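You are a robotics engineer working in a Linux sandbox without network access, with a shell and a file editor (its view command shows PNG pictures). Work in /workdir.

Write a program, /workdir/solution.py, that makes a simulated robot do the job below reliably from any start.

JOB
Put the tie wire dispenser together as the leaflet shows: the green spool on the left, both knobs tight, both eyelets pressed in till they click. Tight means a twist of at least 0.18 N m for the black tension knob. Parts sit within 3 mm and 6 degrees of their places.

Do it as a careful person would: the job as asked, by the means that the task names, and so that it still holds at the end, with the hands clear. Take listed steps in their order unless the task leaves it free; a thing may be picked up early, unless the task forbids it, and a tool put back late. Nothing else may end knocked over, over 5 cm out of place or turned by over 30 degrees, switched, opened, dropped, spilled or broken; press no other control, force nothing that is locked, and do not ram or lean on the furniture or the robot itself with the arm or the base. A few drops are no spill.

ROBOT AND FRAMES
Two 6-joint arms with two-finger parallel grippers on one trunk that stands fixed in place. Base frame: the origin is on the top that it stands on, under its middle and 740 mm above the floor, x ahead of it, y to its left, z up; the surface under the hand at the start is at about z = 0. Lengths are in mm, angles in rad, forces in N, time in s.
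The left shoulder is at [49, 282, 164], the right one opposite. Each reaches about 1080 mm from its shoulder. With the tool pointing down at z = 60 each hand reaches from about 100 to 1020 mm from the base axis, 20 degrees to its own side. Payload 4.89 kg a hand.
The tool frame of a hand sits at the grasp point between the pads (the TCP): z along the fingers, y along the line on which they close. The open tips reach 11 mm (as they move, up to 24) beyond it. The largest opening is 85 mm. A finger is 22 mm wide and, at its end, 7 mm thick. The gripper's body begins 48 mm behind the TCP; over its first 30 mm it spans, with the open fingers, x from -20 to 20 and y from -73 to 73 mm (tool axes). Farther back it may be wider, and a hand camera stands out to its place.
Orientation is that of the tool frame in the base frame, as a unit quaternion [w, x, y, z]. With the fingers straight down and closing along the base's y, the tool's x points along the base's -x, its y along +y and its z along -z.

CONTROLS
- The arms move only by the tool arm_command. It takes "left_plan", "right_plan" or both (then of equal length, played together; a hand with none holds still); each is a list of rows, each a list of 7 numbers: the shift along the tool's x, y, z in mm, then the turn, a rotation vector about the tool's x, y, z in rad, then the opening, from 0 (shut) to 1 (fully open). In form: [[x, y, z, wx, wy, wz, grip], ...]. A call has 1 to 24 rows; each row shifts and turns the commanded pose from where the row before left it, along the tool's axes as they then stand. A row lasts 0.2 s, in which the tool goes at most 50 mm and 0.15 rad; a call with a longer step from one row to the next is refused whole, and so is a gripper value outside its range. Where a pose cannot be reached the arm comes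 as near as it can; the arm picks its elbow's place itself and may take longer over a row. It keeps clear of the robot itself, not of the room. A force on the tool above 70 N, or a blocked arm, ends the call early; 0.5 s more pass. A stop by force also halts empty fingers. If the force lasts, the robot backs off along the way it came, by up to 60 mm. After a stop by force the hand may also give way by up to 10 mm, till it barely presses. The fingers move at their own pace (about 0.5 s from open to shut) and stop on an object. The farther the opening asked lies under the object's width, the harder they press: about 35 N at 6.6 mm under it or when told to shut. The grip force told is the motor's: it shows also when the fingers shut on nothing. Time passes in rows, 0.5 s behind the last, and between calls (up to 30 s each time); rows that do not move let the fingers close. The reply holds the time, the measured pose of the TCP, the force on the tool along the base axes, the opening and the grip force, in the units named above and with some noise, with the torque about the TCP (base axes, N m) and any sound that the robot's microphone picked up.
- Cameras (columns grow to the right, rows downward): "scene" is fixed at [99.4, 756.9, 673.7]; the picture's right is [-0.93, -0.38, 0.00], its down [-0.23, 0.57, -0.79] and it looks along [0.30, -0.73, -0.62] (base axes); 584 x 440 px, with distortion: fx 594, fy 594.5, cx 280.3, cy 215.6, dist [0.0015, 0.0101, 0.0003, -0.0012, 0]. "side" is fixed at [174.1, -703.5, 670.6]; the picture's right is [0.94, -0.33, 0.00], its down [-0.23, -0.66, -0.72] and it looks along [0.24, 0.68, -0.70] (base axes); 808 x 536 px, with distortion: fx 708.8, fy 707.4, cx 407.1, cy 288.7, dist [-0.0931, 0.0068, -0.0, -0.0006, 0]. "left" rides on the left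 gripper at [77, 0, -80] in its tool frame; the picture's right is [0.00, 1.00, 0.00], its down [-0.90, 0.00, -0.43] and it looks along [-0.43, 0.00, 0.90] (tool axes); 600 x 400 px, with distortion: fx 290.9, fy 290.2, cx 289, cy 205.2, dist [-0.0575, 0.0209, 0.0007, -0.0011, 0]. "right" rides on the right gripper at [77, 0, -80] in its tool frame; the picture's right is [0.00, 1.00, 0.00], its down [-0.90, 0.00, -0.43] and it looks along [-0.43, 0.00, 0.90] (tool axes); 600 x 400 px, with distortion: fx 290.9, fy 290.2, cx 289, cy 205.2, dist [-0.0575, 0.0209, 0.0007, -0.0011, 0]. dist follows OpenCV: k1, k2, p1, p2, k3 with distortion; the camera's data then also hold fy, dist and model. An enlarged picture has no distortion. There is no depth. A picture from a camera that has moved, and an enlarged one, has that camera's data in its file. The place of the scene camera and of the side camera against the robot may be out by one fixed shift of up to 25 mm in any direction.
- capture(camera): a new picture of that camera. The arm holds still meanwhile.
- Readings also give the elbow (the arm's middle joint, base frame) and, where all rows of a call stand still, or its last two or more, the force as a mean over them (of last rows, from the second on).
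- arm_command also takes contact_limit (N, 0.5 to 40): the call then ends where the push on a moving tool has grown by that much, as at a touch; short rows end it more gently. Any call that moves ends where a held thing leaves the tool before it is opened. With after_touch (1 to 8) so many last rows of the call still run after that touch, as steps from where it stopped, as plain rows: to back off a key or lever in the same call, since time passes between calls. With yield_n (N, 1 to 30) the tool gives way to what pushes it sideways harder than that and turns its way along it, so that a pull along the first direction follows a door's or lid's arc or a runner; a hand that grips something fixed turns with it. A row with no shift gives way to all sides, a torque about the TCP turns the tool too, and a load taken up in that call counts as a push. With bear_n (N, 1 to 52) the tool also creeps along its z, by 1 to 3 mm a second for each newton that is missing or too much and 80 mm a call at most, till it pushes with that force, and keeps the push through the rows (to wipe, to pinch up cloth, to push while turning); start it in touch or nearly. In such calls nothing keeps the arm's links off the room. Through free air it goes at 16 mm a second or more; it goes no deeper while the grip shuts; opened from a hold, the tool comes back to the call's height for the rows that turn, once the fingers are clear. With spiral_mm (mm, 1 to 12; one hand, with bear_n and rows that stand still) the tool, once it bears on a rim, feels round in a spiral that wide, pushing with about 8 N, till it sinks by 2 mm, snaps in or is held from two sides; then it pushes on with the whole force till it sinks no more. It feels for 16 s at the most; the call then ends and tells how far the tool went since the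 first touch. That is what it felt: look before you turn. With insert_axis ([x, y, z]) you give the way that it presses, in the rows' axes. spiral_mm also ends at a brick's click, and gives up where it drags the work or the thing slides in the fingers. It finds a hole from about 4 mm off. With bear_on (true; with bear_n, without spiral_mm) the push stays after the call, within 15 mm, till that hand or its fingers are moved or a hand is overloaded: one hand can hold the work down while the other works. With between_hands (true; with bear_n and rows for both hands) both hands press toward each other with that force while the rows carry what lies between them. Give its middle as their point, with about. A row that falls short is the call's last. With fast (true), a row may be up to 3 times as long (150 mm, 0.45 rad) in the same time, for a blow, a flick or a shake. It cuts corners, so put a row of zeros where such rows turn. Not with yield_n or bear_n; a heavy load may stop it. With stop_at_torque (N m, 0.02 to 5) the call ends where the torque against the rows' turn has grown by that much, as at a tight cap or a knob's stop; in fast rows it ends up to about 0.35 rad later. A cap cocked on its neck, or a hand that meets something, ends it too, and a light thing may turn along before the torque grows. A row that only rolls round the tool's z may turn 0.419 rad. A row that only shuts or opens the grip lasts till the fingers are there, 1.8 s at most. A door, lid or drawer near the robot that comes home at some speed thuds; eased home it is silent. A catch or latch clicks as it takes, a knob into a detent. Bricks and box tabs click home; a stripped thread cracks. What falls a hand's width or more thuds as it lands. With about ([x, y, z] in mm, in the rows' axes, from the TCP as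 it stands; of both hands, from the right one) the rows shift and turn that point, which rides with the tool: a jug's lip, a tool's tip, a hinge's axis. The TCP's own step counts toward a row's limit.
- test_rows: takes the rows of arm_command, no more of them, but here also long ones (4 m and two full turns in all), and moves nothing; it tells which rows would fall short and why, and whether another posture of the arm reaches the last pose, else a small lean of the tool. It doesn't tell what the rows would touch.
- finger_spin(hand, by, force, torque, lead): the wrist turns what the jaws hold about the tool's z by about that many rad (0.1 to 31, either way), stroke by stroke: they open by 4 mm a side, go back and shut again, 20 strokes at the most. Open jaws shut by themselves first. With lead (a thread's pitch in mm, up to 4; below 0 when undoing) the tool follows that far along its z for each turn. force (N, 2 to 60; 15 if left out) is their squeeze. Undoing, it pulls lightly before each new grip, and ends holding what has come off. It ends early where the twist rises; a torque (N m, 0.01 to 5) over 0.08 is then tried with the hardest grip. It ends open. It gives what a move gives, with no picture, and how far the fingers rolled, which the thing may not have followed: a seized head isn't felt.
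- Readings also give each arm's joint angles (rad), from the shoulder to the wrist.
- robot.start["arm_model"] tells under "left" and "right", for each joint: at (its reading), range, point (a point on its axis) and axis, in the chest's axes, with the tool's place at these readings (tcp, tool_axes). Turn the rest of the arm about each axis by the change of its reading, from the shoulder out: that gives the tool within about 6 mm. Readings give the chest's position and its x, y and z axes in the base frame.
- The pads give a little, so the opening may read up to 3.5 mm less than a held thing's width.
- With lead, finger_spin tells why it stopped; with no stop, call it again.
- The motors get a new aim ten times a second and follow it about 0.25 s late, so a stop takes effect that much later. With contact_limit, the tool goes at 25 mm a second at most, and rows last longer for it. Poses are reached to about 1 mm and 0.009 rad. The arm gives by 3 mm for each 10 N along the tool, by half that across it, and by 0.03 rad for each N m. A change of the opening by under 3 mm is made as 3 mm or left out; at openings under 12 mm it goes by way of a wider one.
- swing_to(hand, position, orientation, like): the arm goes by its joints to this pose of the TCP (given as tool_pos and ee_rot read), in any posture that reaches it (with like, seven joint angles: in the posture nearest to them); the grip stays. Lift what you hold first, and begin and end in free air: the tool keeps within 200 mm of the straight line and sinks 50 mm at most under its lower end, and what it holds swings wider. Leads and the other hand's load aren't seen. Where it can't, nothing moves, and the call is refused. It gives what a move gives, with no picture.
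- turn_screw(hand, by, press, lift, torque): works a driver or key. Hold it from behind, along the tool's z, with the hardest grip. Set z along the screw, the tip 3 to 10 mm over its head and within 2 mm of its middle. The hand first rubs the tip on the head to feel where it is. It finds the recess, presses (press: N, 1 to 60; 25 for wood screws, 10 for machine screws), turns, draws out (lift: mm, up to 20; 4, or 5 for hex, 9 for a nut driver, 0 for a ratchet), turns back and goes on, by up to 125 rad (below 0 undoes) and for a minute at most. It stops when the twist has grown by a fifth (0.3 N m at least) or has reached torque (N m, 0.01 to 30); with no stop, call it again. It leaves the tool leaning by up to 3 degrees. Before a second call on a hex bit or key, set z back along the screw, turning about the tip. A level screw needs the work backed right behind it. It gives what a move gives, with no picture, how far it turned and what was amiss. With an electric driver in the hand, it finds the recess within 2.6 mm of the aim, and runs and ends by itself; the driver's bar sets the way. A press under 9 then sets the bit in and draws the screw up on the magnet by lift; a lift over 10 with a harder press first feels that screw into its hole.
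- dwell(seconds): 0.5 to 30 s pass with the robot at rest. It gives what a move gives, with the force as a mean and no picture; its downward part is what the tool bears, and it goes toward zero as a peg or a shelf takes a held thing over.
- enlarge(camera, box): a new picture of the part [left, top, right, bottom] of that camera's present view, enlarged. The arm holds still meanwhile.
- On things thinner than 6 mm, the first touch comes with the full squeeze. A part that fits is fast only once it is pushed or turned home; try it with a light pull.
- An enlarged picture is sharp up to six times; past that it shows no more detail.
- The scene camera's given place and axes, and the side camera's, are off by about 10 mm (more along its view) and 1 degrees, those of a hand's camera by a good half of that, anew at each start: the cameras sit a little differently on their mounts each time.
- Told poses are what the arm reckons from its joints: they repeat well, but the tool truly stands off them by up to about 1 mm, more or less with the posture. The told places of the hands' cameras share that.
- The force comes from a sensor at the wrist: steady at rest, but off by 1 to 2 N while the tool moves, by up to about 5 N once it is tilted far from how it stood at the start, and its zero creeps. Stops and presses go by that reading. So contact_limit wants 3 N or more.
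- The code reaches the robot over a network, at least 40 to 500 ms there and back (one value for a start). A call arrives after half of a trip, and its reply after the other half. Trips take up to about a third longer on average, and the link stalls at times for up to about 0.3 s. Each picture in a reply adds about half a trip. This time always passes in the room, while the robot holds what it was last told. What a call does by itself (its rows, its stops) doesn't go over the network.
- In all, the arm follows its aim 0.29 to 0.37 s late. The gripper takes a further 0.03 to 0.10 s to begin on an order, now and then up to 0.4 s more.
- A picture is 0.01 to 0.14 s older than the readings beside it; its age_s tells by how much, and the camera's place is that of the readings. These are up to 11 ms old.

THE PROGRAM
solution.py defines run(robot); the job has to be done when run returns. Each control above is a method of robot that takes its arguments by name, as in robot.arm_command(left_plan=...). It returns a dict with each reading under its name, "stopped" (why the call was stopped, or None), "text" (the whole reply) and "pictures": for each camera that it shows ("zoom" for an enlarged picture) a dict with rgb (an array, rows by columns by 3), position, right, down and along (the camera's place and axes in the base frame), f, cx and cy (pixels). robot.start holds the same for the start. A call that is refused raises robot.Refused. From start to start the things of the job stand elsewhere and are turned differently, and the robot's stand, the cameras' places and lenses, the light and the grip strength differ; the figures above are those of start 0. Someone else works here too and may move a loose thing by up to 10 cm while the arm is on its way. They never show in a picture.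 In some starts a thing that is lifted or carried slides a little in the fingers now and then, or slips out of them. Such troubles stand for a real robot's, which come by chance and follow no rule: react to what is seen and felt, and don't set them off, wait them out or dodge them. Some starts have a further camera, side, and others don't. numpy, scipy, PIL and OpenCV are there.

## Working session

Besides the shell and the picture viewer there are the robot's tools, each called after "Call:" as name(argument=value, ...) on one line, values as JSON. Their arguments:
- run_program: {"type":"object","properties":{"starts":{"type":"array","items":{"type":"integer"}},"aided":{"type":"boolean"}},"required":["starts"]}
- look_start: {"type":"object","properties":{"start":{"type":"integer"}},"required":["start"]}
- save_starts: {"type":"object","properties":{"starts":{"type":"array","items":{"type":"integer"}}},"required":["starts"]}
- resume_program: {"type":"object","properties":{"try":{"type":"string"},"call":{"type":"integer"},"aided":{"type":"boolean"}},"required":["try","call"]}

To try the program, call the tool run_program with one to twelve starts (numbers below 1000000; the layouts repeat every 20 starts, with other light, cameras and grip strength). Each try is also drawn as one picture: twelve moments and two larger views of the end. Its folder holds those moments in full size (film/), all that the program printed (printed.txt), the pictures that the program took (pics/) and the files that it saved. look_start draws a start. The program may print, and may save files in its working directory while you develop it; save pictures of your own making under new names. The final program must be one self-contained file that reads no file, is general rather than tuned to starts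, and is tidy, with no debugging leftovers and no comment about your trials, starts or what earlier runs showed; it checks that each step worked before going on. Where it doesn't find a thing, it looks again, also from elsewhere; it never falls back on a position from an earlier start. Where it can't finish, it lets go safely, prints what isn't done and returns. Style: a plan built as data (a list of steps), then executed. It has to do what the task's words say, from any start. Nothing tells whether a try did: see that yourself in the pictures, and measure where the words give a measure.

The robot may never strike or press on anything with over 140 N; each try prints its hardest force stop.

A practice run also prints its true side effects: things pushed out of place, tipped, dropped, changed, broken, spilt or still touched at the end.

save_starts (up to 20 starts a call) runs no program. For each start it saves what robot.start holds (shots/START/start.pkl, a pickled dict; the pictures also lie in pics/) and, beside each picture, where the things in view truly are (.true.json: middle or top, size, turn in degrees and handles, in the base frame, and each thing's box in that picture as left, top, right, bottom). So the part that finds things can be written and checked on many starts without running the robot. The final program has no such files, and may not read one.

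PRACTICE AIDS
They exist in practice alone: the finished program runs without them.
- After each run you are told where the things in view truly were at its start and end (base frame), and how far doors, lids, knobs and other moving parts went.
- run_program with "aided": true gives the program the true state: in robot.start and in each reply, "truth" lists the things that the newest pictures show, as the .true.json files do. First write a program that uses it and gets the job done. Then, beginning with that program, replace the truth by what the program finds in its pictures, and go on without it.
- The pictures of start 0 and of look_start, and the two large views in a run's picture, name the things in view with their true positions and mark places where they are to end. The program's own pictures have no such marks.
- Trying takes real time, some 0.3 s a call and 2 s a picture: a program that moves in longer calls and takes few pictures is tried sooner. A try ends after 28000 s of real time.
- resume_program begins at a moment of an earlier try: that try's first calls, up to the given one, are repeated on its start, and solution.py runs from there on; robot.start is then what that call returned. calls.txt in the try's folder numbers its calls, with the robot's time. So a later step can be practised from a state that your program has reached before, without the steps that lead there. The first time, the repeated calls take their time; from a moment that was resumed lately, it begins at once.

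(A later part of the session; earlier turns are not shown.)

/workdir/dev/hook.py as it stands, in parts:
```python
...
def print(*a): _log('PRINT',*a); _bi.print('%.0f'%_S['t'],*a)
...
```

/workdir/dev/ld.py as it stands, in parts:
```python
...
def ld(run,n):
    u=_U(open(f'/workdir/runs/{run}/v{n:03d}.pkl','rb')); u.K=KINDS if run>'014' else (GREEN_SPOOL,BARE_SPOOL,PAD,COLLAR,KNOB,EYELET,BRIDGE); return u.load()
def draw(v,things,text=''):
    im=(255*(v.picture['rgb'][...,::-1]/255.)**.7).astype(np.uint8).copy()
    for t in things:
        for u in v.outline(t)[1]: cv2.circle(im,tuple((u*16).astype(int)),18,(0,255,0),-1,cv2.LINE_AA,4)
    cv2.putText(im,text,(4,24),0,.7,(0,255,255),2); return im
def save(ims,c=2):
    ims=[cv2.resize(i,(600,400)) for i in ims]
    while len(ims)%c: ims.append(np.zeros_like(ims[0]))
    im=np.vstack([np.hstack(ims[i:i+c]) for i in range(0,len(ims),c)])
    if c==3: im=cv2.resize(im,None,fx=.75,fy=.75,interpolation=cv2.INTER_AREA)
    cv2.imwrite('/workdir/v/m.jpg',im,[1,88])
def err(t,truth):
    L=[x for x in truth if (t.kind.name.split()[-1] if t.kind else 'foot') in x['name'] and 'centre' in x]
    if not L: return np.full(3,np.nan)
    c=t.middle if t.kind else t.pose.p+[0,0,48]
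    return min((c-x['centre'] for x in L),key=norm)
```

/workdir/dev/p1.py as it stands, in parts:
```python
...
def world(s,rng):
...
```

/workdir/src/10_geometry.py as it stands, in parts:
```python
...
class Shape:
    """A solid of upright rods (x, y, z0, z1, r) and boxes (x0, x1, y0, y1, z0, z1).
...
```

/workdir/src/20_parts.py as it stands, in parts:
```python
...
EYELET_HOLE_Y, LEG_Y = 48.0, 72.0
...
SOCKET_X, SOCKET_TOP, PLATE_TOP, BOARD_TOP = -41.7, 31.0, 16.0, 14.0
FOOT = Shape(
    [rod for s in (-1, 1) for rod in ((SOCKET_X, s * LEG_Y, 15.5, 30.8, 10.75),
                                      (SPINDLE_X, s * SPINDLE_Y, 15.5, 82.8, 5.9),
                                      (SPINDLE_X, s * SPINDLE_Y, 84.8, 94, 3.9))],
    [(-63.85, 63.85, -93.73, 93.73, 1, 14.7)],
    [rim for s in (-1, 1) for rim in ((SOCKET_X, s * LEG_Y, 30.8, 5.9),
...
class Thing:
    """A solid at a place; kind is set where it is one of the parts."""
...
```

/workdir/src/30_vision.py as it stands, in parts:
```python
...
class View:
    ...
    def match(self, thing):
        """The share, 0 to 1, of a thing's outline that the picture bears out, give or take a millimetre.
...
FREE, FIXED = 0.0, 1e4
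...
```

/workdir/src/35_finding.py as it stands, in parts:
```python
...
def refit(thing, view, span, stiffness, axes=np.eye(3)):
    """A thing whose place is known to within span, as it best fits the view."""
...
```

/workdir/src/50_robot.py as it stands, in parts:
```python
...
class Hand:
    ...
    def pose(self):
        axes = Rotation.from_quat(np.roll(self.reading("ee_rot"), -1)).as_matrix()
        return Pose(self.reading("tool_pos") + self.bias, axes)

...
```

```bash
cd /workdir && cat src/60_job.py src/70_plan.py
```

```text
# ---------------------------------------------------------------------------
# Handling the parts
# ---------------------------------------------------------------------------
THREAD_PITCH = 1.25
WOUND_BACK, STROKE = -2.8, 5.6      # the wrist's roll before a stroke, and the length of one
FREE_STROKES = 5                    # that a started knob takes before it may begin to bear
BEARING, ENOUGH, TIGHT = 0.11, 0.22, 0.28   # N m: where it begins to bear, the least that counts, and the aim


@dataclass(frozen=True, eq=False)
class Seat:
    """A part's place in the foot's frame, and how the part goes in."""
    kind: Kind
    pose: Pose
    entry: float            # how high over it the part comes free
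    drop: float = 0.0       # how high over it the part may be let go
    proud: float = 2.5      # how high over it the part may stand, till a later step brings it home
    on: "Seat" = None       # the part that it is aimed by, if not the foot

    def has(self, part, foot):
        """Whether the part is on this seat."""
        pose = foot.pose.inverse() @ part.pose
        offset = pose.p - self.pose.p
        square = abs(pose.R[1, 1]) > 0.995 or self.kind is not BRIDGE
        return norm(offset[:2]) < 2.8 and -2.5 < offset[2] < self.proud and pose.z[2] > 0.985 and square


class Fitter(Bench):
    """Fetches the parts and fits them."""

    def __init__(self, robot):
        super().__init__(robot)
        self.last_hand = self.hands[1]
        self.pending = None     # a seat that a part was lowered to, but hasn't been seen on

    # ----- where a part may go

    def seat_goal(self, seat):
        poses = [pose for pose in same_placements(part_at(seat.kind, self.foot.pose @ seat.pose)) if pose.z[2] > 0]
        return Goal(poses, seat.entry, seat.drop, roll=WOUND_BACK if seat.kind is KNOB else None)

    def free_spots(self, side, without=None):
        """Points on the bare board, the roomiest and handiest for that side first."""
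        spots = self.board.pose.world([(x, y, 0) for x in range(-100, 101, 20) for y in range(-380, 381, 20)])
        room = np.min([thing.distance(spots + 25 * UP) for thing in self.things(self.hands[0], without)
                       if thing not in (self.board, self.table)], axis=0)
        bumps = Thing(Shape(boxes=BOARD.boxes[1:].reshape(-1, 6)), self.board.pose).distance(spots)
        cost = 0.003 * norm(spots[:, :2] - [370, side * 220]) - np.minimum(room, 95) / 30 - np.minimum(bumps, 45) / 12
        cost += 10 * (norm(np.abs(spots[:, :2]) - np.abs(SHOULDER[:2])) < 290)
        return spots[np.argsort(cost)]

    def staging_goals(self, part):
        """Goals on the board for a round part to be gripped anew: standing, and lying."""
        kind, spot = part.kind, self.free_spots(np.sign(part.pose.p[1]), part)[0]
        standing = [Pose(spot + UP * kind.stand, rot(UP * yaw)) for yaw in YAWS]
        lying = [Pose(spot + UP * kind.width / 2, rot(UP * yaw) @ rot(Y_AXIS * lean))
                 for yaw in YAWS for lean in (np.pi / 2, -np.pi / 2)]
        return Goal(standing, 0, 1.5), Goal(lying, 0, 1.5)

    def as_held(self, hand):
        """A goal on the board for the held part, tilted as it is now."""
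        part, spot = hand.bodies()[2], self.free_spots(hand.arm.side)[0]
        middle = spot + UP * (part.pose.p[2] - part.points[:, 2].min())
        return Goal([Pose(middle, rot(UP * yaw) @ part.pose.R) for yaw in YAWS], 0, 12)

    def plan_fetch(self, part, seat, goal, usual):
        """The best way to take the part toward its goal, if need be by way of another grip."""
        standing, lying = self.staging_goals(part)

        def goals_for(grip):
            tilt = abs(grip.tilt)
            if part.kind is BRIDGE:
                return [(goal, 2 * tilt)] if grip.face == "top" else [(OTHER_HAND, 3 if grip.face == "side" else 6)]
            goals = [(ELSEWHERE, 12)]
            if tilt <= (MAX_LEAN if seat.drop > 2 else 0):
                goals.append((goal, 0.4 * (tilt > 0) + 1.5 * tilt ** 2))
            if tilt < MAX_LEAN:
                goals.append((standing, 3 + 2 * tilt ** 2 + 4 * (tilt == 0)))
            elif part.pose.z[2] < -0.3:
                goals.append((lying, 8 + 2 * (tilt - np.pi / 2) ** 2))
            return goals

        spaces = {hand: (self.space(hand, part, alone=True), 0 if hand is usual else 1.5) for hand in self.hands}
        pick = plan_pick(spaces, part, goals_for)
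        if pick is None:
            self.loose.append(self.loose.pop(self.loose.index(part)))
            self.barred.clear()
            raise Mishap(f"there is no room to grip the {part.kind.name}")
        return pick

    # ----- fetching

    def fetch(self, seat):
        """Gets a part for the seat into a hand, held so that it can be fitted; gives that hand."""
        goal = self.seat_goal(seat)
        for _ in range(4):
            if not any(part.kind is seat.kind for part in self.loose):
                self.search([seat.kind])
            part = next((part for part in self.loose if part.kind is seat.kind), None)
            if part is None:
                raise Mishap(f"no {seat.kind.name} is to be seen")
            usual = self.hands[int(part.pose.p[1] < 0)]
            part = self.inspect(usual, part)
            pick = replanning(self.pick_up, part, seat, goal, usual)
            hand = pick.hand
            if pick.goal is goal:
                return hand
            if pick.goal is OTHER_HAND:
                return self.pass_bridge(hand)
            self.set_down(hand, self.as_held(hand) if pick.goal is ELSEWHERE else pick.goal)
        raise Mishap(f"the {seat.kind.name} can't be had in a fit grip")

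    def pick_up(self, part, seat, goal, usual):
        pick = self.plan_fetch(part, seat, goal, usual)
        hand = self.last_hand = pick.hand
        self.park(self.other(hand))
        self.grasp(hand, pick.part, pick.grip, pick.opening, part)
        self.loose.remove(part)
        hand.lift(25)
        return pick

    def grasp(self, hand, part, grip, opening, known_as=None):
        """Comes near, takes a last look, and closes the fingers on the part."""
        kind, tool = part.kind, grip.tool(part.pose)
        self.travel(hand, tool.shifted(-tool.z * APPROACH), opening, [tool])
        view = self.look(hand, part.pose.p, 2.2 * kind.shape.radius + 20, known_as)
        stiffness = (0, 0, 30 if known_as else 0, FIXED, FIXED, 0) if kind is BRIDGE else (0, 0, 30) + (FIXED,) * 3
        seen = refit(part, view, 6, stiffness, np.eye(3) if known_as else part.pose.R)
        if view.match(seen) < 0.45:
            raise Mishap(f"the {kind.name} has been moved")
        tool = grip.tool(seen.pose)
        hand.move(tool.shifted(-tool.z * (14 + kind.height)))
        short = hand.touch(tool)
        if short > 2.5 or not hand.take(kind, grip):
            hand.open_to(opening)
            hand.move(tool.shifted(-tool.z * APPROACH))
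            self.barred.append((hand, tool))
            raise Mishap(f"the fingers missed the {kind.name}")

    def set_down(self, hand, goal):
        """Puts the held part down at the goal on the board, and notes it there."""
        spaces = [self.space(each, alone=True) for each in self.hands]
        handy = [pose for pose in goal.poses if any(lies_open(space, part_at(hand.kind, pose)) for space in spaces)]
        if plan_placing(self.space(hand), hand.grip, replace(goal, poses=handy)):
            goal = replace(goal, poses=handy)
        placing = replanning(self.hover, hand, goal)
        with suppress(Mishap):
            self.measure_load(hand)
        hand.touch(hand.grip.tool(placing.pose).shifted(-UP * 8), 5)
        self.loose.insert(0, hand.bodies()[2])
        self.let_go(hand, 40)

    def let_go(self, hand, rise):
        hand.open_to(hand.width + 12)
        hand.rise(rise)

    def pass_bridge(self, giver):
        """Passes the bridge from hand to hand till one has it from the top; gives that hand."""
        while giver.grip.face != "top":
            taker, taking = self.other(giver), passing_grip(giver.grip)
            meeting = taking and plan_passing(self.space(giver, alone=True), self.space(taker, alone=True),
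                                              giver.grip, taking)
            if not meeting:
                raise Mishap("the hands can't meet over the bridge")
            self.travel(giver, giver.grip.tool(meeting.pose))
            self.measure_load(giver)
            self.grasp(taker, giver.bodies()[2], taking, taking.width + 18)
            giver.open_to(giver.width + 12)
            for hand in (giver, taker):
                hand.move(hand.aim.shifted(-hand.aim.z * (APPROACH + 20)))
            self.park(giver)
            giver = self.last_hand = taker
        return giver

    # ----- bringing a part to its seat

    def measure_load(self, hand):
        """Sees how the part sits in the fingers; gives the angle by which that differs from what was thought."""
        held = hand.bodies()[2]
        view = self.look(hand, held.pose.p, 2.2 * held.shape.radius + 14)
        seen = fit_held(held, view)
        if seen is None:
            raise Mishap(f"the {hand.kind.name} can't be made out in the fingers")
        before, hand.grip = hand.grip, replace(hand.grip, held=view.tool.inverse() @ seen.pose)
        return before.held.gap(hand.grip.held)[1]

    def hover(self, hand, goal):
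        """Carries the held part over the goal, a little to the side so as not to hide it; gives the placing."""
        space = self.space(hand)
        placing = plan_placing(space, hand.grip, goal)
        if placing is None:
            raise Mishap(f"there is no room to put the {hand.kind.name} down so held")
        tool = hand.grip.tool(placing.pose)
        if hand.kind is BRIDGE:
            aside = self.foot.pose.R @ [-70, 0, 30]
        else:
            aside = unit(np.cross(tool.R[:, 1], UP))
            aside *= -np.sign(aside @ tool.R[:, 0]) * (hand.kind.width / 2 + 10)
        shares = (1, 0.6, 0) if goal.entry else (0,)
        poses = [tool.shifted(aside * share + UP * (goal.entry + rise)) for share in shares for rise in (16, 30, 45)]
        self.travel(hand, max(poses, key=lambda pose: min(space.slack(pose, hand.width, hand.load), 6)))
        return placing

    def carry(self, hand, goal):
        """Carries the held part over the goal and measures it there, till it sits as planned for; gives the placing."""
        for _ in range(3):
            placing = replanning(self.hover, hand, goal)
            if self.measure_load(hand) < 0.12:
                break
        return placing

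    def measure_dispenser(self, hand, seat):
        """The foot's frame, as the thing that takes this seat's part shows it from where the hand is."""
        offset = seat.on.pose if seat.on else Pose()
        expected = part_at(seat.on.kind, hand.foot.pose @ offset) if seat.on else hand.foot
        span = 260 if seat.kind is BRIDGE else min(170, 5 * expected.shape.radius)
        view = self.look(hand, hand.foot.pose.world((seat.pose.p + offset.p) / 2), span, screens=hand.bodies()[2:])
        view.screens = [screen for screen in view.screens if screen.shape is not expected.shape]
        seen = refit(expected, view, 6, (0, 0, 10, FIXED, FIXED, 0))
        if view.match(seen) < 0.27:
            raise Mishap("the dispenser can't be made out")
        if view.match(seen) > 0.55 and not seat.on:
            hand.foot = seen
        return seen.pose @ offset.inverse()

    def put_in(self, hand, seat):
        """Lowers the held part into its seat, as far as it goes freely or may be dropped from."""
        goal = self.seat_goal(seat)
        for attempt in range(3):
            placing = self.carry(hand, goal)
            frame = self.measure_dispenser(hand, seat)
            tool = hand.grip.tool(frame @ self.foot.pose.inverse() @ placing.pose)
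            above = tool.shifted(UP * (seat.entry + 4))
            hand.move(above.shifted(UP * max(hand.pose.p[2] - above.p[2], 0)))
            hand.move(above)
            self.pending, highest = seat, tool.p[2] + seat.drop + seat.proud
            hand.touch(tool.shifted(UP * (placing.drop or -2)), 8 if seat.kind.shape is SPOOL else 5.5)
            if attempt and hand.pose.p[2] > highest:
                hand.command([hand.row()] * 2, bear_n=9, spiral_mm=3, insert_axis=list(map(float, -UP @ tool.R)))
            if hand.pose.p[2] <= highest:
                return
            hand.lift(above.p[2] + 10 - hand.pose.p[2])
            self.pending = None
        raise Mishap(f"the {seat.kind.name} doesn't go in")

    def start_thread(self, hand):
        """Turns a knob that rests on its stud, and makes sure by a light pull that the thread has taken."""
        idle = hand.reading("ft_force") * [1, 1, 0]
        while hand.roll < STROKE + WOUND_BACK - 1:
            turn = min(1.6, STROKE + WOUND_BACK - hand.roll)
            if hand.command([hand.ease(idle)] + [hand.row(turn=-UP @ hand.aim.R * turn / 4)] * 4, bear_n=4.5):
                raise Mishap("the knob can't be turned")
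        hand.command([hand.ease(idle), hand.row(UP @ hand.aim.R * 3.5)] + [hand.row()] * 3)
        if hand.reading("ft_force")[2] > -2.5:
            hand.lift(20)
            self.pending = None
            raise Mishap("the knob's thread hasn't taken")
        hand.command([hand.row(-UP @ hand.aim.R * 2)])

    def find_seated(self, hand, seat):
        """The seat's part as a look shows it; it is a mishap if it doesn't sit right."""
        expected = part_at(seat.kind, hand.foot.pose @ seat.pose.shifted(UP * (seat.proud - 2.5) / 2))
        view = self.look(hand, expected.pose.p, 2.2 * seat.kind.shape.radius + 30)
        view.screens = [screen for screen in view.screens if norm(screen.pose.p - expected.pose.p) > 5]
        seen = refit(expected, view, 6, (2, 2, 0, FIXED, FIXED, 0))
        if view.match(seen) < 0.45 or not seat.has(seen, hand.foot):
            raise Mishap(f"the {seat.kind.name} doesn't seem to sit right")
        return seen

    def stand_over(self, seat):
        """Brings an open hand upright over a filled seat; gives it, and the tool's pose with the TCP at the seat."""
        hand = self.last_hand
        self.park(self.other(hand))
        tool = Pose(hand.foot.pose.world(seat.pose.p), downward())
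        tool = tool @ Pose(R=rot(UP * (hand.roll - hand.arm.joints(tool)[5])))
        self.travel(hand, tool.shifted(UP * 75), seat.kind.width + 12)
        return hand, Pose([*self.find_seated(hand, seat).pose.p[:2], tool.p[2]], tool.R)

    def wind_back(self, hand, point):
        """Opens the fingers round a knob at the point and rolls the wrist back; gives the twist read at rest."""
        hand.opening, turn = KNOB.width + 12, WOUND_BACK - hand.roll
        count = int(abs(turn) / ROW_ROLL) + 1
        hand.command([hand.row(), hand.row(hand.aim.local(point))]
                     + [hand.row(turn=UP * turn / count)] * count + [hand.row()] * 2)
        return hand.reading("ft_torque")[2]

    def draw_tight(self, hand, point):
        """Turns a knob that bears by small steps, with the hardest grip; tells whether the twist shows it tight."""
        idle, twist = self.wind_back(hand, point), 0
        hand.open_to(0)
        for _ in range(20):
            hand.command([hand.row(turn=UP * 0.06)] + [hand.row()] * 2)
            twist = max(twist, hand.reading("ft_torque")[2] - idle)
            if twist >= TIGHT:
                break
        return twist >= ENOUGH

    # ----- the actions of the plan

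    def place(self, seat):
        """Fetches a part and puts it on its seat, unless it has got there already."""
        if seat not in self.filled:
            hand = self.fetch(seat)
            self.put_in(hand, seat)
            if seat.kind is KNOB:
                self.start_thread(hand)
            self.let_go(hand, seat.entry + 45)
            self.find_seated(hand, seat)
            self.pending = None
            self.filled.append(seat)

    def tighten(self, seat):
        """Runs a started knob down, stroke by stroke, and draws it tight."""
        hand, tool = self.stand_over(seat)
        tool = tool.shifted(UP * (tip(KNOB.width) - 2.5))
        hand.move(tool.shifted(UP * 22))
        if hand.touch(tool) > 3:
            raise Mishap("the fingers don't pass the knob")
        for stroke in range(12):
            rate = 0.4 if stroke < FREE_STROKES else 0.14
            self.wind_back(hand, tool.p)
            hand.opening = KNOB.width - 5
            rows = [hand.row(UP * rate * THREAD_PITCH / (2 * np.pi), UP * rate)] * min(int(STROKE / rate), MAX_ROWS - 1)
            bears = hand.command([hand.row()] + rows, stop_at_torque=BEARING)
            if abs(hand.width - KNOB.width) > 3:
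                raise Mishap("the fingers don't find the knob")
            if bears and self.draw_tight(hand, tool.p):
                return self.let_go(hand, 45)
        raise Mishap("the knob doesn't get tight")

    def press_home(self, seat):
        """Presses an eyelet with the shut fingertips till it clicks."""
        hand, tool = self.stand_over(seat)
        hand.open_to(0)
        tool = tool.shifted(UP * (EYELET.height / 2 + tip(0)))
        for force in (24, 32, 40):
            hand.move(tool.shifted(UP * 6))
            if hand.touch(tool.shifted(-UP * 3), 4) > 7.5:
                raise Mishap("the eyelet stands too high to be pressed")
            hand.sounds.clear()
            hand.command([hand.row()] * 8, bear_n=force)
            hand.move(tool.shifted(UP * 10), 5)
            if any("snap" in sound or "click" in sound for sound in hand.sounds):
                return hand.move(tool.shifted(UP * 50))
        raise Mishap("the eyelet doesn't click")

    def clear_hands(self, _=None):
        for hand in (self.last_hand, self.other(self.last_hand)):
            self.park(hand)

    # ----- after a mishap

    def recover(self):
        """Draws both hands back, lays down what they still hold, and sees what became of a part left at a seat."""
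        for hand in self.hands:
            if not hand.holds():
                hand.open_to(hand.width + 10 if hand.width > 3 else 0)
            elif self.pending:
                hand.lift(self.pending.entry + 10)
                self.pending = None
            if hand.pose.p[2] < 200:
                hand.rise(200 - hand.pose.p[2], 15)
        for hand in self.hands:
            if hand.grip:
                self.park(self.other(hand))
                self.set_down(hand, self.as_held(hand))
        if self.pending:
            seat, hand, self.pending = self.pending, self.last_hand, None
            self.loose.insert(0, part_at(seat.kind, hand.foot.pose @ seat.pose.shifted(UP * seat.entry / 3)))
            if seat.has(self.inspect(hand, self.loose[0]), hand.foot):
                del self.loose[0]
                self.filled.append(seat)


# ---------------------------------------------------------------------------
# The plan
# ---------------------------------------------------------------------------
SIDES = (("left", 1), ("right", -1))
ATTEMPTS = 8


@dataclass(frozen=True)
class Step:
    name: str
    action: object
    seat: Seat = None


def on_spindle(kind, side, height, drop):
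    return Seat(kind, Pose([SPINDLE_X, side * SPINDLE_Y, height]), SPINDLE_TOP + kind.stand - height, drop)


def build_plan():
    """The leaflet's steps, in its order."""
    bridge = Seat(BRIDGE, Pose([SOCKET_X, 0, 70]), 15)
    plan = [Step("look the bench over", Fitter.survey)]
    plan += [Step(f"{name} brake pad", Fitter.place, on_spindle(PAD, side, 20.5, 39)) for name, side in SIDES]
    plan += [Step("green spool on the left", Fitter.place, on_spindle(GREEN_SPOOL, 1, 50, 6)),
             Step("bare spool on the right", Fitter.place, on_spindle(BARE_SPOOL, -1, 50, 6))]
    collars = {side: on_spindle(COLLAR, side, 81, 6) for _, side in SIDES}
    plan += [Step(f"{name} thrust collar", Fitter.place, collars[side]) for name, side in SIDES]
    for name, side in SIDES:
        knob = replace(on_spindle(KNOB, side, 97.5, 0), proud=10.5, on=collars[side])
        plan += [Step(f"{name} knob started", Fitter.place, knob), Step(f"{name} knob tight", Fitter.tighten, knob)]
    plan += [Step("guide bridge", Fitter.place, bridge)]
    for name, side in SIDES:
        eyelet = Seat(EYELET, Pose([SOCKET_X, side * EYELET_HOLE_Y, 79]), 7, 0, 3.5, bridge)
        plan += [Step(f"{name} eyelet set in", Fitter.place, eyelet),
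                 Step(f"{name} eyelet clicked home", Fitter.press_home, eyelet)]
    return plan + [Step("hands clear", Fitter.clear_hands)]


def carry_out(fitter, step, troubles):
    """Does a step, taking it up afresh after each mishap; tells whether it got done."""
    for attempt in range(ATTEMPTS):
        try:
            if attempt:
                fitter.recover()
            step.action(fitter, *[step.seat] if step.seat else [])
            return True
        except troubles as trouble:
            print(f"{step.name}: {trouble}")
    return False


def run(robot):
    fitter, plan, troubles = Fitter(robot), build_plan(), (Mishap, robot.Refused)
    for index, step in enumerate(plan):
        if not carry_out(fitter, step, troubles):
            for ending in (Step("let go", Fitter.recover), plan[-1]):
                carry_out(fitter, ending, troubles)
            print("Not done:", ", ".join(step.name for step in plan[index:-1]))
            return
    print("The dispenser is put together.")
```

```bash
cd /workdir && cat dev/hook.py dev/lim.py dev/ld.py dev/ed.py dev/lg.sh dev/m.py; cat /tmp/a.py; ls runs | tail -8
```

```text
# ======== development hook ========
import pickle as _pk, time as _tm, traceback as _tb, os as _os, io as _io, builtins as _bi
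np.set_printoptions(precision=1,suppress=True,linewidth=220)
_G=globals(); _S={'n':0,'call':0,'t':0,'depth':0,'truth':[],'f':None,'ind':0}
def _log(*a):
    if _S['f'] is None: _S['f']=open('log.txt','w')
    _bi.print('%6.1f'%_S['t'],' '*_S['ind'],*a,file=_S['f'],flush=True)
def print(*a): _log('PRINT',*a); _bi.print('%.0f'%_S['t'],*a)
def _d(x):
    if isinstance(x,Pose): return '%s z%s'%(x.p,np.array2string(x.z,precision=3))
    if isinstance(x,Thing): return '<%s %s>'%(x.kind.name if x.kind else 'thing',_d(x.pose))
    if isinstance(x,Hand): return x.name
    if isinstance(x,Seat): return '<seat %s %+d>'%(x.kind.name,x.pose.p[1])
    if isinstance(x,Kind): return x.name
    if isinstance(x,Grip): return '<%s tau %.0f held %s>'%(x.face,np.degrees(x.tilt),_d(x.held))
    if isinstance(x,Goal): return 'OTHER' if x is OTHER_HAND else 'ELSEWHERE' if x is ELSEWHERE else '<goal %s>'%x.poses[0].p
    if isinstance(x,Pick): return '<pick %s %s open %.0f %s cost %.1f>'%(x.hand.name,_d(x.grip),x.opening,_d(x.goal),x.cost)
    if isinstance(x,Placing): return '<placing %s drop %.0f>'%(x.pose.p,x.drop)
    if isinstance(x,View): return 'view'
    if isinstance(x,(list,tuple)): return '[%s]'%', '.join(map(_d,x)) if len(x)<4 else '[%d]'%len(x)
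    if isinstance(x,float): return '%.2f'%x
    return str(x)[:60]
class _P(_pk.Pickler):
    def persistent_id(s,o):
        if isinstance(o,Kind): return ('K',KINDS.index(o))
        if isinstance(o,Shape):
            for i,k in enumerate(KINDS):
                if o is k.shape: return ('S',i)
            for n in ('FOOT','BOARD','HAND'):
                if o is _G[n]: return ('G',n)
            return ('N',o.rods.tolist(),o.boxes.reshape(-1,6).tolist(),o.spacing)
        if isinstance(o,View):
            p=dict(o.picture); p['rgb']=cv2.imencode('.png',p['rgb'])[1]
            return ('V',p,(o.mount.p,o.mount.R),o.reference,o.screens,getattr(o,'tool',None))
        if isinstance(o,Thing): return ('T',o.shape,o.pose,o.kind)
        if isinstance(o,Pose): return ('P',o.p.tolist(),o.R.tolist())
_vi=View.__init__
def _init(s,picture,mount=Pose(),reference=(0,0,0),screens=()):
    _vi(s,picture,mount,reference,screens); s.picture,s.mount,s.reference=picture,mount,reference
View.__init__=_init
def _draw(v,things,text):
    im=(255*(v.picture['rgb'][...,::-1]/255.)**.7).astype(np.uint8).copy()
    for t,c in things:
        for u in v.outline(t)[1]: cv2.circle(im,tuple((u*16).astype(int)),18,c,-1,cv2.LINE_AA,4)
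    cv2.putText(im,text,(4,24),0,.7,(0,255,255),2); return im
def _true(t):
    if not t.kind: return ''
    c=t.middle; L=[x for x in _S['truth'] if t.kind.name.split()[-1] in x['name'] and 'centre' in x]
    if not L: return ''
    x=min(L,key=lambda x:norm(np.array(x['centre'])-c)); return 'err %s tilt %.0f/%s'%(c-x['centre'],np.degrees(angle(t.pose.z,UP)),x.get('tilt'))
def _vision(name):
    f=_G[name]
    def g(*a,**k):
        _S['depth']+=1; t0=_tm.process_time()
        try: r=f(*a,**k)
        finally: _S['depth']-=1
        if _S['depth']==0:
            _S['n']+=1; n=_S['n']; views=a[1] if isinstance(a[1],list) else [a[1]]; g0=a[0][0] if isinstance(a[0],list) else a[0]
            t=r[0] if isinstance(r,tuple) else r
            _log('#%03d'%n,name,_d(g0),'->',_d(t),*(['m',' '.join('%.2f'%v.match(t) for v in views),_true(t)] if t else []),_d(r[1]) if isinstance(r,tuple) else '','%.1fs'%(_tm.process_time()-t0))
            b=_io.BytesIO(); _P(b).dump((name,a,k,r,_S['truth'])); open('v%03d.pkl'%n,'wb').write(b.getvalue())
            cv2.imwrite('v%03d.jpg'%n,_draw(views[-1],[(t,(0,255,0))] if t else [(g0,(0,0,255))],'%d %s %s'%(n,name,g0.kind.name if g0.kind else '')))
        return r
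    _G[name]=g
for _n in ('recognise','refit','fit_held','calibrate'): _vision(_n)
def _trace(cls,name):
    f=getattr(cls,name)
    def g(s,*a,**k):
        _log('>',name,*map(_d,a)); _S['ind']+=1
        try: r=f(s,*a,**k)
        except Exception as e: _log('!',type(e).__name__,e); raise
        finally: _S['ind']-=1
        if r is not None: _log('<',name,_d(r))
        return r
    setattr(cls,name,g)
for _c in (Bench,Fitter):
    for _n,_f in list(vars(_c).items()):
        if callable(_f) and _n not in ('__init__','other','mounted','things','space','look','missing','go_to','park','seat_goal','free_spots','staging_goals','as_held','follow_leads','look_closely'): _trace(_c,_n)
class _Robot:
    def __init__(s,r): s._r=r; s.start=r.start; s.Refused=r.Refused
    def __getattr__(s,n):
        f=getattr(s._r,n)
        def g(**k):
            _S['call']+=1
            try: r=f(**k)
            except s.Refused as e: _log('c%d'%_S['call'],n,'REFUSED',e); raise
            _S['t']=r.get('time',_S['t']); _S['truth']=r.get('truth') or _S['truth']
            h='left' if 'left_plan' in k or k.get('hand')=='left' else 'right'; o={a:b for a,b in k.items() if 'plan' not in a}
            if n=='test_rows':
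                if 'short' in r['text']: _log('c%d'%_S['call'],r['text'][:200])
            elif n!='enlarge':
                _log('c%d'%_S['call'],h[0].upper(),len(k.get(h+'_plan',[])) or n,o or '',np.array(r[h+'_tool_pos']),'F',np.array(r[h+'_ft_force']),'Tz %.3f'%r[h+'_ft_torque'][2],'w',r[h+'_grip_width'],'g',r[h+'_grip_force'],'j6 %.2f'%r[h+'_joint angles'][-1],r.get('heard') or '',r.get('stopped') or '',
                     r['text'].split('\n')[0][:300] if n!='arm_command' or 'spiral_mm' in k else '')
            if _S['t']>_LIMIT: raise SystemExit
            return r
        return g
_LIMIT=2500; _run=run
def run(robot):
    try: _run(_Robot(robot))
    except SystemExit: print('dev time limit')
    except Exception: _log(_tb.format_exc()); _bi.print(_tb.format_exc()[-900:])
_LIMIT=1600
ATTEMPTS=3
import pickle,sys,glob,time,re
for f in sorted(glob.glob('/workdir/src/*.py')): exec(compile(open(f).read(),f,'exec'))
np.set_printoptions(precision=2,suppress=True,linewidth=200)
class _U(pickle.Unpickler):
    def persistent_load(s,p):
        k=p[0]
        if k=='K': return s.K[p[1]]
        if k=='S': return s.K[p[1]].shape
        if k=='G': return globals()[p[1]]
        if k=='N': return Shape(p[1],p[2],spacing=p[3])
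        if k=='P': return Pose(p[1],p[2])
        if k=='T': return Thing(p[1],p[2],p[3])
        if k=='V':
            pic=dict(p[1]); pic['rgb']=cv2.imdecode(pic['rgb'],1); v=View(pic,Pose(*p[2]),p[3],p[4]); v.tool=p[5]; v.picture=pic; v.mount=Pose(*p[2]); v.reference=p[3]; return v
def ld(run,n):
    u=_U(open(f'/workdir/runs/{run}/v{n:03d}.pkl','rb')); u.K=KINDS if run>'014' else (GREEN_SPOOL,BARE_SPOOL,PAD,COLLAR,KNOB,EYELET,BRIDGE); return u.load()
def draw(v,things,text=''):
    im=(255*(v.picture['rgb'][...,::-1]/255.)**.7).astype(np.uint8).copy()
    for t in things:
        for u in v.outline(t)[1]: cv2.circle(im,tuple((u*16).astype(int)),18,(0,255,0),-1,cv2.LINE_AA,4)
    cv2.putText(im,text,(4,24),0,.7,(0,255,255),2); return im
def save(ims,c=2):
    ims=[cv2.resize(i,(600,400)) for i in ims]
    while len(ims)%c: ims.append(np.zeros_like(ims[0]))
    im=np.vstack([np.hstack(ims[i:i+c]) for i in range(0,len(ims),c)])
    if c==3: im=cv2.resize(im,None,fx=.75,fy=.75,interpolation=cv2.INTER_AREA)
    cv2.imwrite('/workdir/v/m.jpg',im,[1,88])
def err(t,truth):
    L=[x for x in truth if (t.kind.name.split()[-1] if t.kind else 'foot') in x['name'] and 'centre' in x]
    if not L: return np.full(3,np.nan)
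    c=t.middle if t.kind else t.pose.p+[0,0,48]
    return min((c-x['centre'] for x in L),key=norm)
def sub(f,a,b,n=1):
    p='src/'+f if not f.startswith('dev') else f
    import glob
    p=glob.glob(p+'*')[0]
    s=open(p).read()
    assert s.count(a)>=1,('missing',f,a[:60])
    assert n==0 or s.count(a)==n,('count',f,s.count(a),a[:60])
    open(p,'w').write(s.replace(a,b))
def between(f,a,b,new):
    import glob
    p=glob.glob('src/'+f+'*')[0]; s=open(p).read(); i=s.index(a); j=s.index(b,i) if b else len(s)
    open(p,'w').write(s[:i]+new+s[j:])
#!/bin/sh
# usage: lg.sh run t0 t1
awk -v a=$2 -v b=$3 '$1+0>=a && $1+0<=b' runs/$1/log.txt | grep -v -E "> (travel|measure_load|measure_dispenser|carry|plan_fetch|pick_up|fetch|let_go)|< (measure_disp|carry|pick_up|fetch|measure_load)" | sed -E 's/stopped in row ([0-9]+) \([a-z]+ hand\): /STOP\1 /; s/the commanded pose.*//; s/the force on the tool changed.*/touch/; s/ +/ /g; s/\[ /[/g; s/ z\[-?0\. -?0\. 1\. ?\]//g; s/contact_limit/CL/; s/Tz -?0\.0[0-4]0 //' | cut -c1-${4:-200}
import sys,cv2,numpy as np
d=sys.argv[1]; ims=[cv2.resize(cv2.imread(f'runs/{d}/v{int(n):03d}.jpg'),(600,400)) for n in sys.argv[2:]]
c=2 if len(ims)<=4 else 3
while len(ims)%c: ims.append(np.zeros_like(ims[0]))
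im=np.vstack([np.hstack(ims[i:i+c]) for i in range(0,len(ims),c)])
if c==3: im=cv2.resize(im,None,fx=.75,fy=.75,interpolation=cv2.INTER_AREA)
cv2.imwrite('v/m.jpg',im,[1,88])
exec(open('/workdir/dev/ld.py').read())
S=Shape([(SOCKET_X, s * LEG_Y, 15.5, 30.8, 10.75) for s in (-1,1)],rims=[(SOCKET_X, s * LEG_Y, 30.8, 5.9) for s in (-1,1)],spacing=1.5)
ims=[]
for run in ('016_start1','016_start4','016_start12'):
    L=open(f'/workdir/runs/{run}/log.txt').read()
    for m in list(re.finditer(r'#(\d+) fit_held <guide bridge[^\n]*\n[^\n]*#(\d+) refit <thing',L))[-1:]:
        name,a,k,r,T=ld(run,int(m[2])); v=a[1]; held=ld(run,int(m[1]))[3]
        for drop in (0,1):
            if drop: v.screens=[s for s in v.screens if s.kind]
            s=refit(Thing(S,a[0].pose),v,6,(0,0,10,FIXED,FIXED,0))
            print(run,'foot',r.pose.world([SOCKET_X,0,0]),'%.2f'%np.degrees(r.pose.R[1,0]),'sockets',s.pose.world([SOCKET_X,0,0]),'%.2f'%np.degrees(s.pose.R[1,0]),'m %.2f'%v.match(s),'held err',err(held,T), 'held yaw %.2f'%np.degrees(np.arctan(held.pose.R[1,0]/held.pose.R[0,0])),[t['yaw'] for t in T if 'bridge' in t['name']])
        ims.append(draw(v,[s]))
save(ims,3)
015_start0
015_start13
015_start2
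015_start8
016_start1
016_start12
016_start3
016_start4
```

```bash
cd /workdir && cat > /tmp/a.py <<'EOF'
exec(open('/workdir/dev/ld.py').read())
S=Shape([(SOCKET_X, s * LEG_Y, 15.5, 30.8, 10.75) for s in (-1,1)],rims=[(SOCKET_X, s * LEG_Y, 30.8, 5.9) for s in (-1,1)],spacing=1.5)
ims=[]
for run,n in (('016_start1',79),('016_start4',114),('016_start12',84)):
        name,a,k,r,T=ld(run,n+1); v=a[1]; held=ld(run,n)[3]
        print(run,'expected',a[0].pose.world([SOCKET_X,0,0]),'%.2f'%np.degrees(a[0].pose.R[1,0]),[(t['name'],t.get('centre'),t.get('yaw')) for t in T if 'foot' in t['name'] or 'bridge' in t['name']], len(v.screens))
        ims.append(draw(v,[r]))
        for drop in (0,1):
            if drop: v.screens=[s for s in v.screens if s.shape is not FOOT]
            s=refit(Thing(S,a[0].pose),v,6,(0,0,10,FIXED,FIXED,0))
            print(run,'foot',r.pose.world([SOCKET_X,0,0]),'%.2f'%np.degrees(r.pose.R[1,0]),'sockets',s.pose.world([SOCKET_X,0,0]),'%.2f'%np.degrees(s.pose.R[1,0]),'m %.2f'%v.match(s),'held err',err(held,T), 'held yaw %.2f'%np.degrees(np.arctan(held.pose.R[1,0]/held.pose.R[0,0])))
        ims.append(draw(v,[s,held]))
save(ims,2)
EOF
python /tmp/a.py; grep -n "bridge" runs/016_start1/log.txt | tail -22 | cut -c1-220
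```

```text
016_start1 expected [332.96  30.32  13.87] 0.21 [('wire guide bridge', [264.0, 31.0, 120.0], 90.0), ('red dispenser foot', [375.0, 30.0, 62.0], -90.0)] 14
016_start1 foot [334.    29.86  13.87] 0.24 sockets [332.54  30.99  13.87] -0.09 m 0.67 held err [-0.61 -0.44 -0.27] held yaw 0.17
016_start1 foot [334.    29.86  13.87] 0.24 sockets [332.54  30.99  13.87] -0.09 m 0.67 held err [-0.61 -0.44 -0.27] held yaw 0.17
016_start4 expected [283.3  -21.53  14.1 ] 0.22 [('wire guide bridge', [213.0, -19.0, 121.0], 90.0), ('red dispenser foot', [325.0, -20.0, 62.0], -90.0)] 14
016_start4 foot [283.31 -19.79  14.01] 0.22 sockets [283.2  -20.91  14.06] 0.32 m 0.60 held err [ 0.32 -1.32 -0.68] held yaw 0.20
016_start4 foot [283.31 -19.79  14.01] 0.22 sockets [283.2  -20.91  14.06] 0.32 m 0.60 held err [ 0.32 -1.32 -0.68] held yaw 0.20
016_start12 expected [332.84  80.05  14.34] -0.01 [('wire guide bridge', [263.0, 80.0, 121.0], 90.0), ('red dispenser foot', [375.0, 80.0, 62.0], -90.0)] 15
016_start12 foot [331.44  81.19  14.29] -0.37 sockets [332.08  79.91  14.31] 0.10 m 0.60 held err [-0.02 -0.45 -0.99] held yaw -0.07
016_start12 foot [331.44  81.19  14.29] -0.37 sockets [332.08  79.91  14.31] 0.10 m 0.60 held err [-0.02 -0.45 -0.99] held yaw -0.07
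47:  51.6    #009 recognise <guide bridge [ 520.9 -344.8   65. ] z[-0.047 -0.131  0.99 ]> -> <guide bridge [ 514.6 -342.1   53.4] z[-0. -0.  1.]> m 0.77 err [ 0.6  1.9 -0.6] tilt 0/0  0.7s
634: 571.4  > place <seat guide bridge +0>
635: 571.4   > fetch <seat guide bridge +0>
636: 571.4    > inspect right <guide bridge [ 514.6 -342.1   53.4] z[-0. -0.  1.]>
639: 574.8     #074 recognise <guide bridge [ 517.1 -346.8   65. ] z[-0.047 -0.131  0.99 ]> -> <guide bridge [ 513.8 -343.3   52.7] z[0. 0. 1.]> m 0.75 err [-0.2  0.7 -1.3] tilt 0/0  0.6s
642: 579.4     #075 recognise <guide bridge [ 508.9 -345.9   65. ] z[-0.046 -0.132  0.99 ]> -> <guide bridge [ 513.9 -343.2   52.8] z[-0.  0.  1.]> m 0.74 0.72 err [-0.1  0.8 -1.2] tilt 0/0  1.3s
643: 579.4    < inspect <guide bridge [ 513.3 -343.5   54.2] z[-0.  0.  1.]>
644: 579.4    > pick_up <guide bridge [ 513.3 -343.5   54.2] z[-0.  0.  1.]> <seat guide bridge +0> <goal [333.6  30.4  83.7]> right
645: 579.4     > plan_fetch <guide bridge [ 513.3 -343.5   54.2] z[-0.  0.  1.]> <seat guide bridge +0> <goal [333.6  30.4  83.7]> right
647: 579.4     > grasp right <guide bridge [ 513.3 -343.5   54.2] z[-0.  0.  1.]> <top tau 0 held [ 0.  0. 20.] z[ 0.  0. -1.]> 40 <guide bridge [ 513.3 -343.5   54.2] z[-0.  0.  1.]>
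650: 583.3      #076 refit <guide bridge [ 513.3 -343.5   54.2] z[-0.  0.  1.]> -> <guide bridge [ 513.8 -343.6   54.2] z[-0.  0.  1.]> m 0.76 err [-0.2  0.4  0.2] tilt 0/0  0.1s
657: 589.3   > put_in right <seat guide bridge +0>
664: 594.9      #077 fit_held <guide bridge [263.9  30.7 145.4] z[-0.003 -0.     1.   ]> -> <guide bridge [263.7  29.7 144.4] z[-0.003  0.003  1.   ]> m 0.80 err [-0.3 -0.3 -0.6] tilt 0/0  0.3s
667: 594.9    > measure_dispenser right <seat guide bridge +0>
680: 603.4      #079 fit_held <guide bridge [263.2  30.2 144.9] z[ 0.001 -0.002  1.   ]> -> <guide bridge [263.4  30.4 144.7] z[ 0.002 -0.005  1.   ]> m 0.84 err [ 0.4 -0.4 -0.3] tilt 0/1  0.2s
683: 603.4    > measure_dispenser right <seat guide bridge +0>
693: 629.8   > find_seated right <seat guide bridge +0>
694: 629.8    #081 refit <guide bridge [333.   30.3  83.9] z[ 0. -0.  1.]> -> <guide bridge [332.6  30.1  83.6] z[ 0. -0.  1.]> m 0.74 err [-0.4  0.1 -0.4] tilt 0/0  0.1s
695: 629.8   < find_seated <guide bridge [332.6  30.1  83.6] z[ 0. -0.  1.]>
730: 647.7     #086 refit <guide bridge [333.   30.3  83.9] z[ 0. -0.  1.]> -> <guide bridge [332.2  29.9  83.8] z[ 0. -0.  1.]> m 0.60 err [-0.8 -0.1 -0.2] tilt 0/0  0.1s
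746: 655.0     #088 refit <guide bridge [333.   30.3  83.9] z[ 0. -0.  1.]> -> <guide bridge [332.2  29.7  83.8] z[ 0. -0.  1.]> m 0.60 err [ 0.2 -0.3 -0.2] tilt 0/0  0.1s
806: 691.4     #095 refit <guide bridge [333.   30.3  83.9] z[ 0. -0.  1.]> -> <guide bridge [331.6  29.9  83.8] z[ 0. -0.  1.]> m 0.80 err [-0.4 -0.1 -0.2] tilt 0/0  0.1s
```

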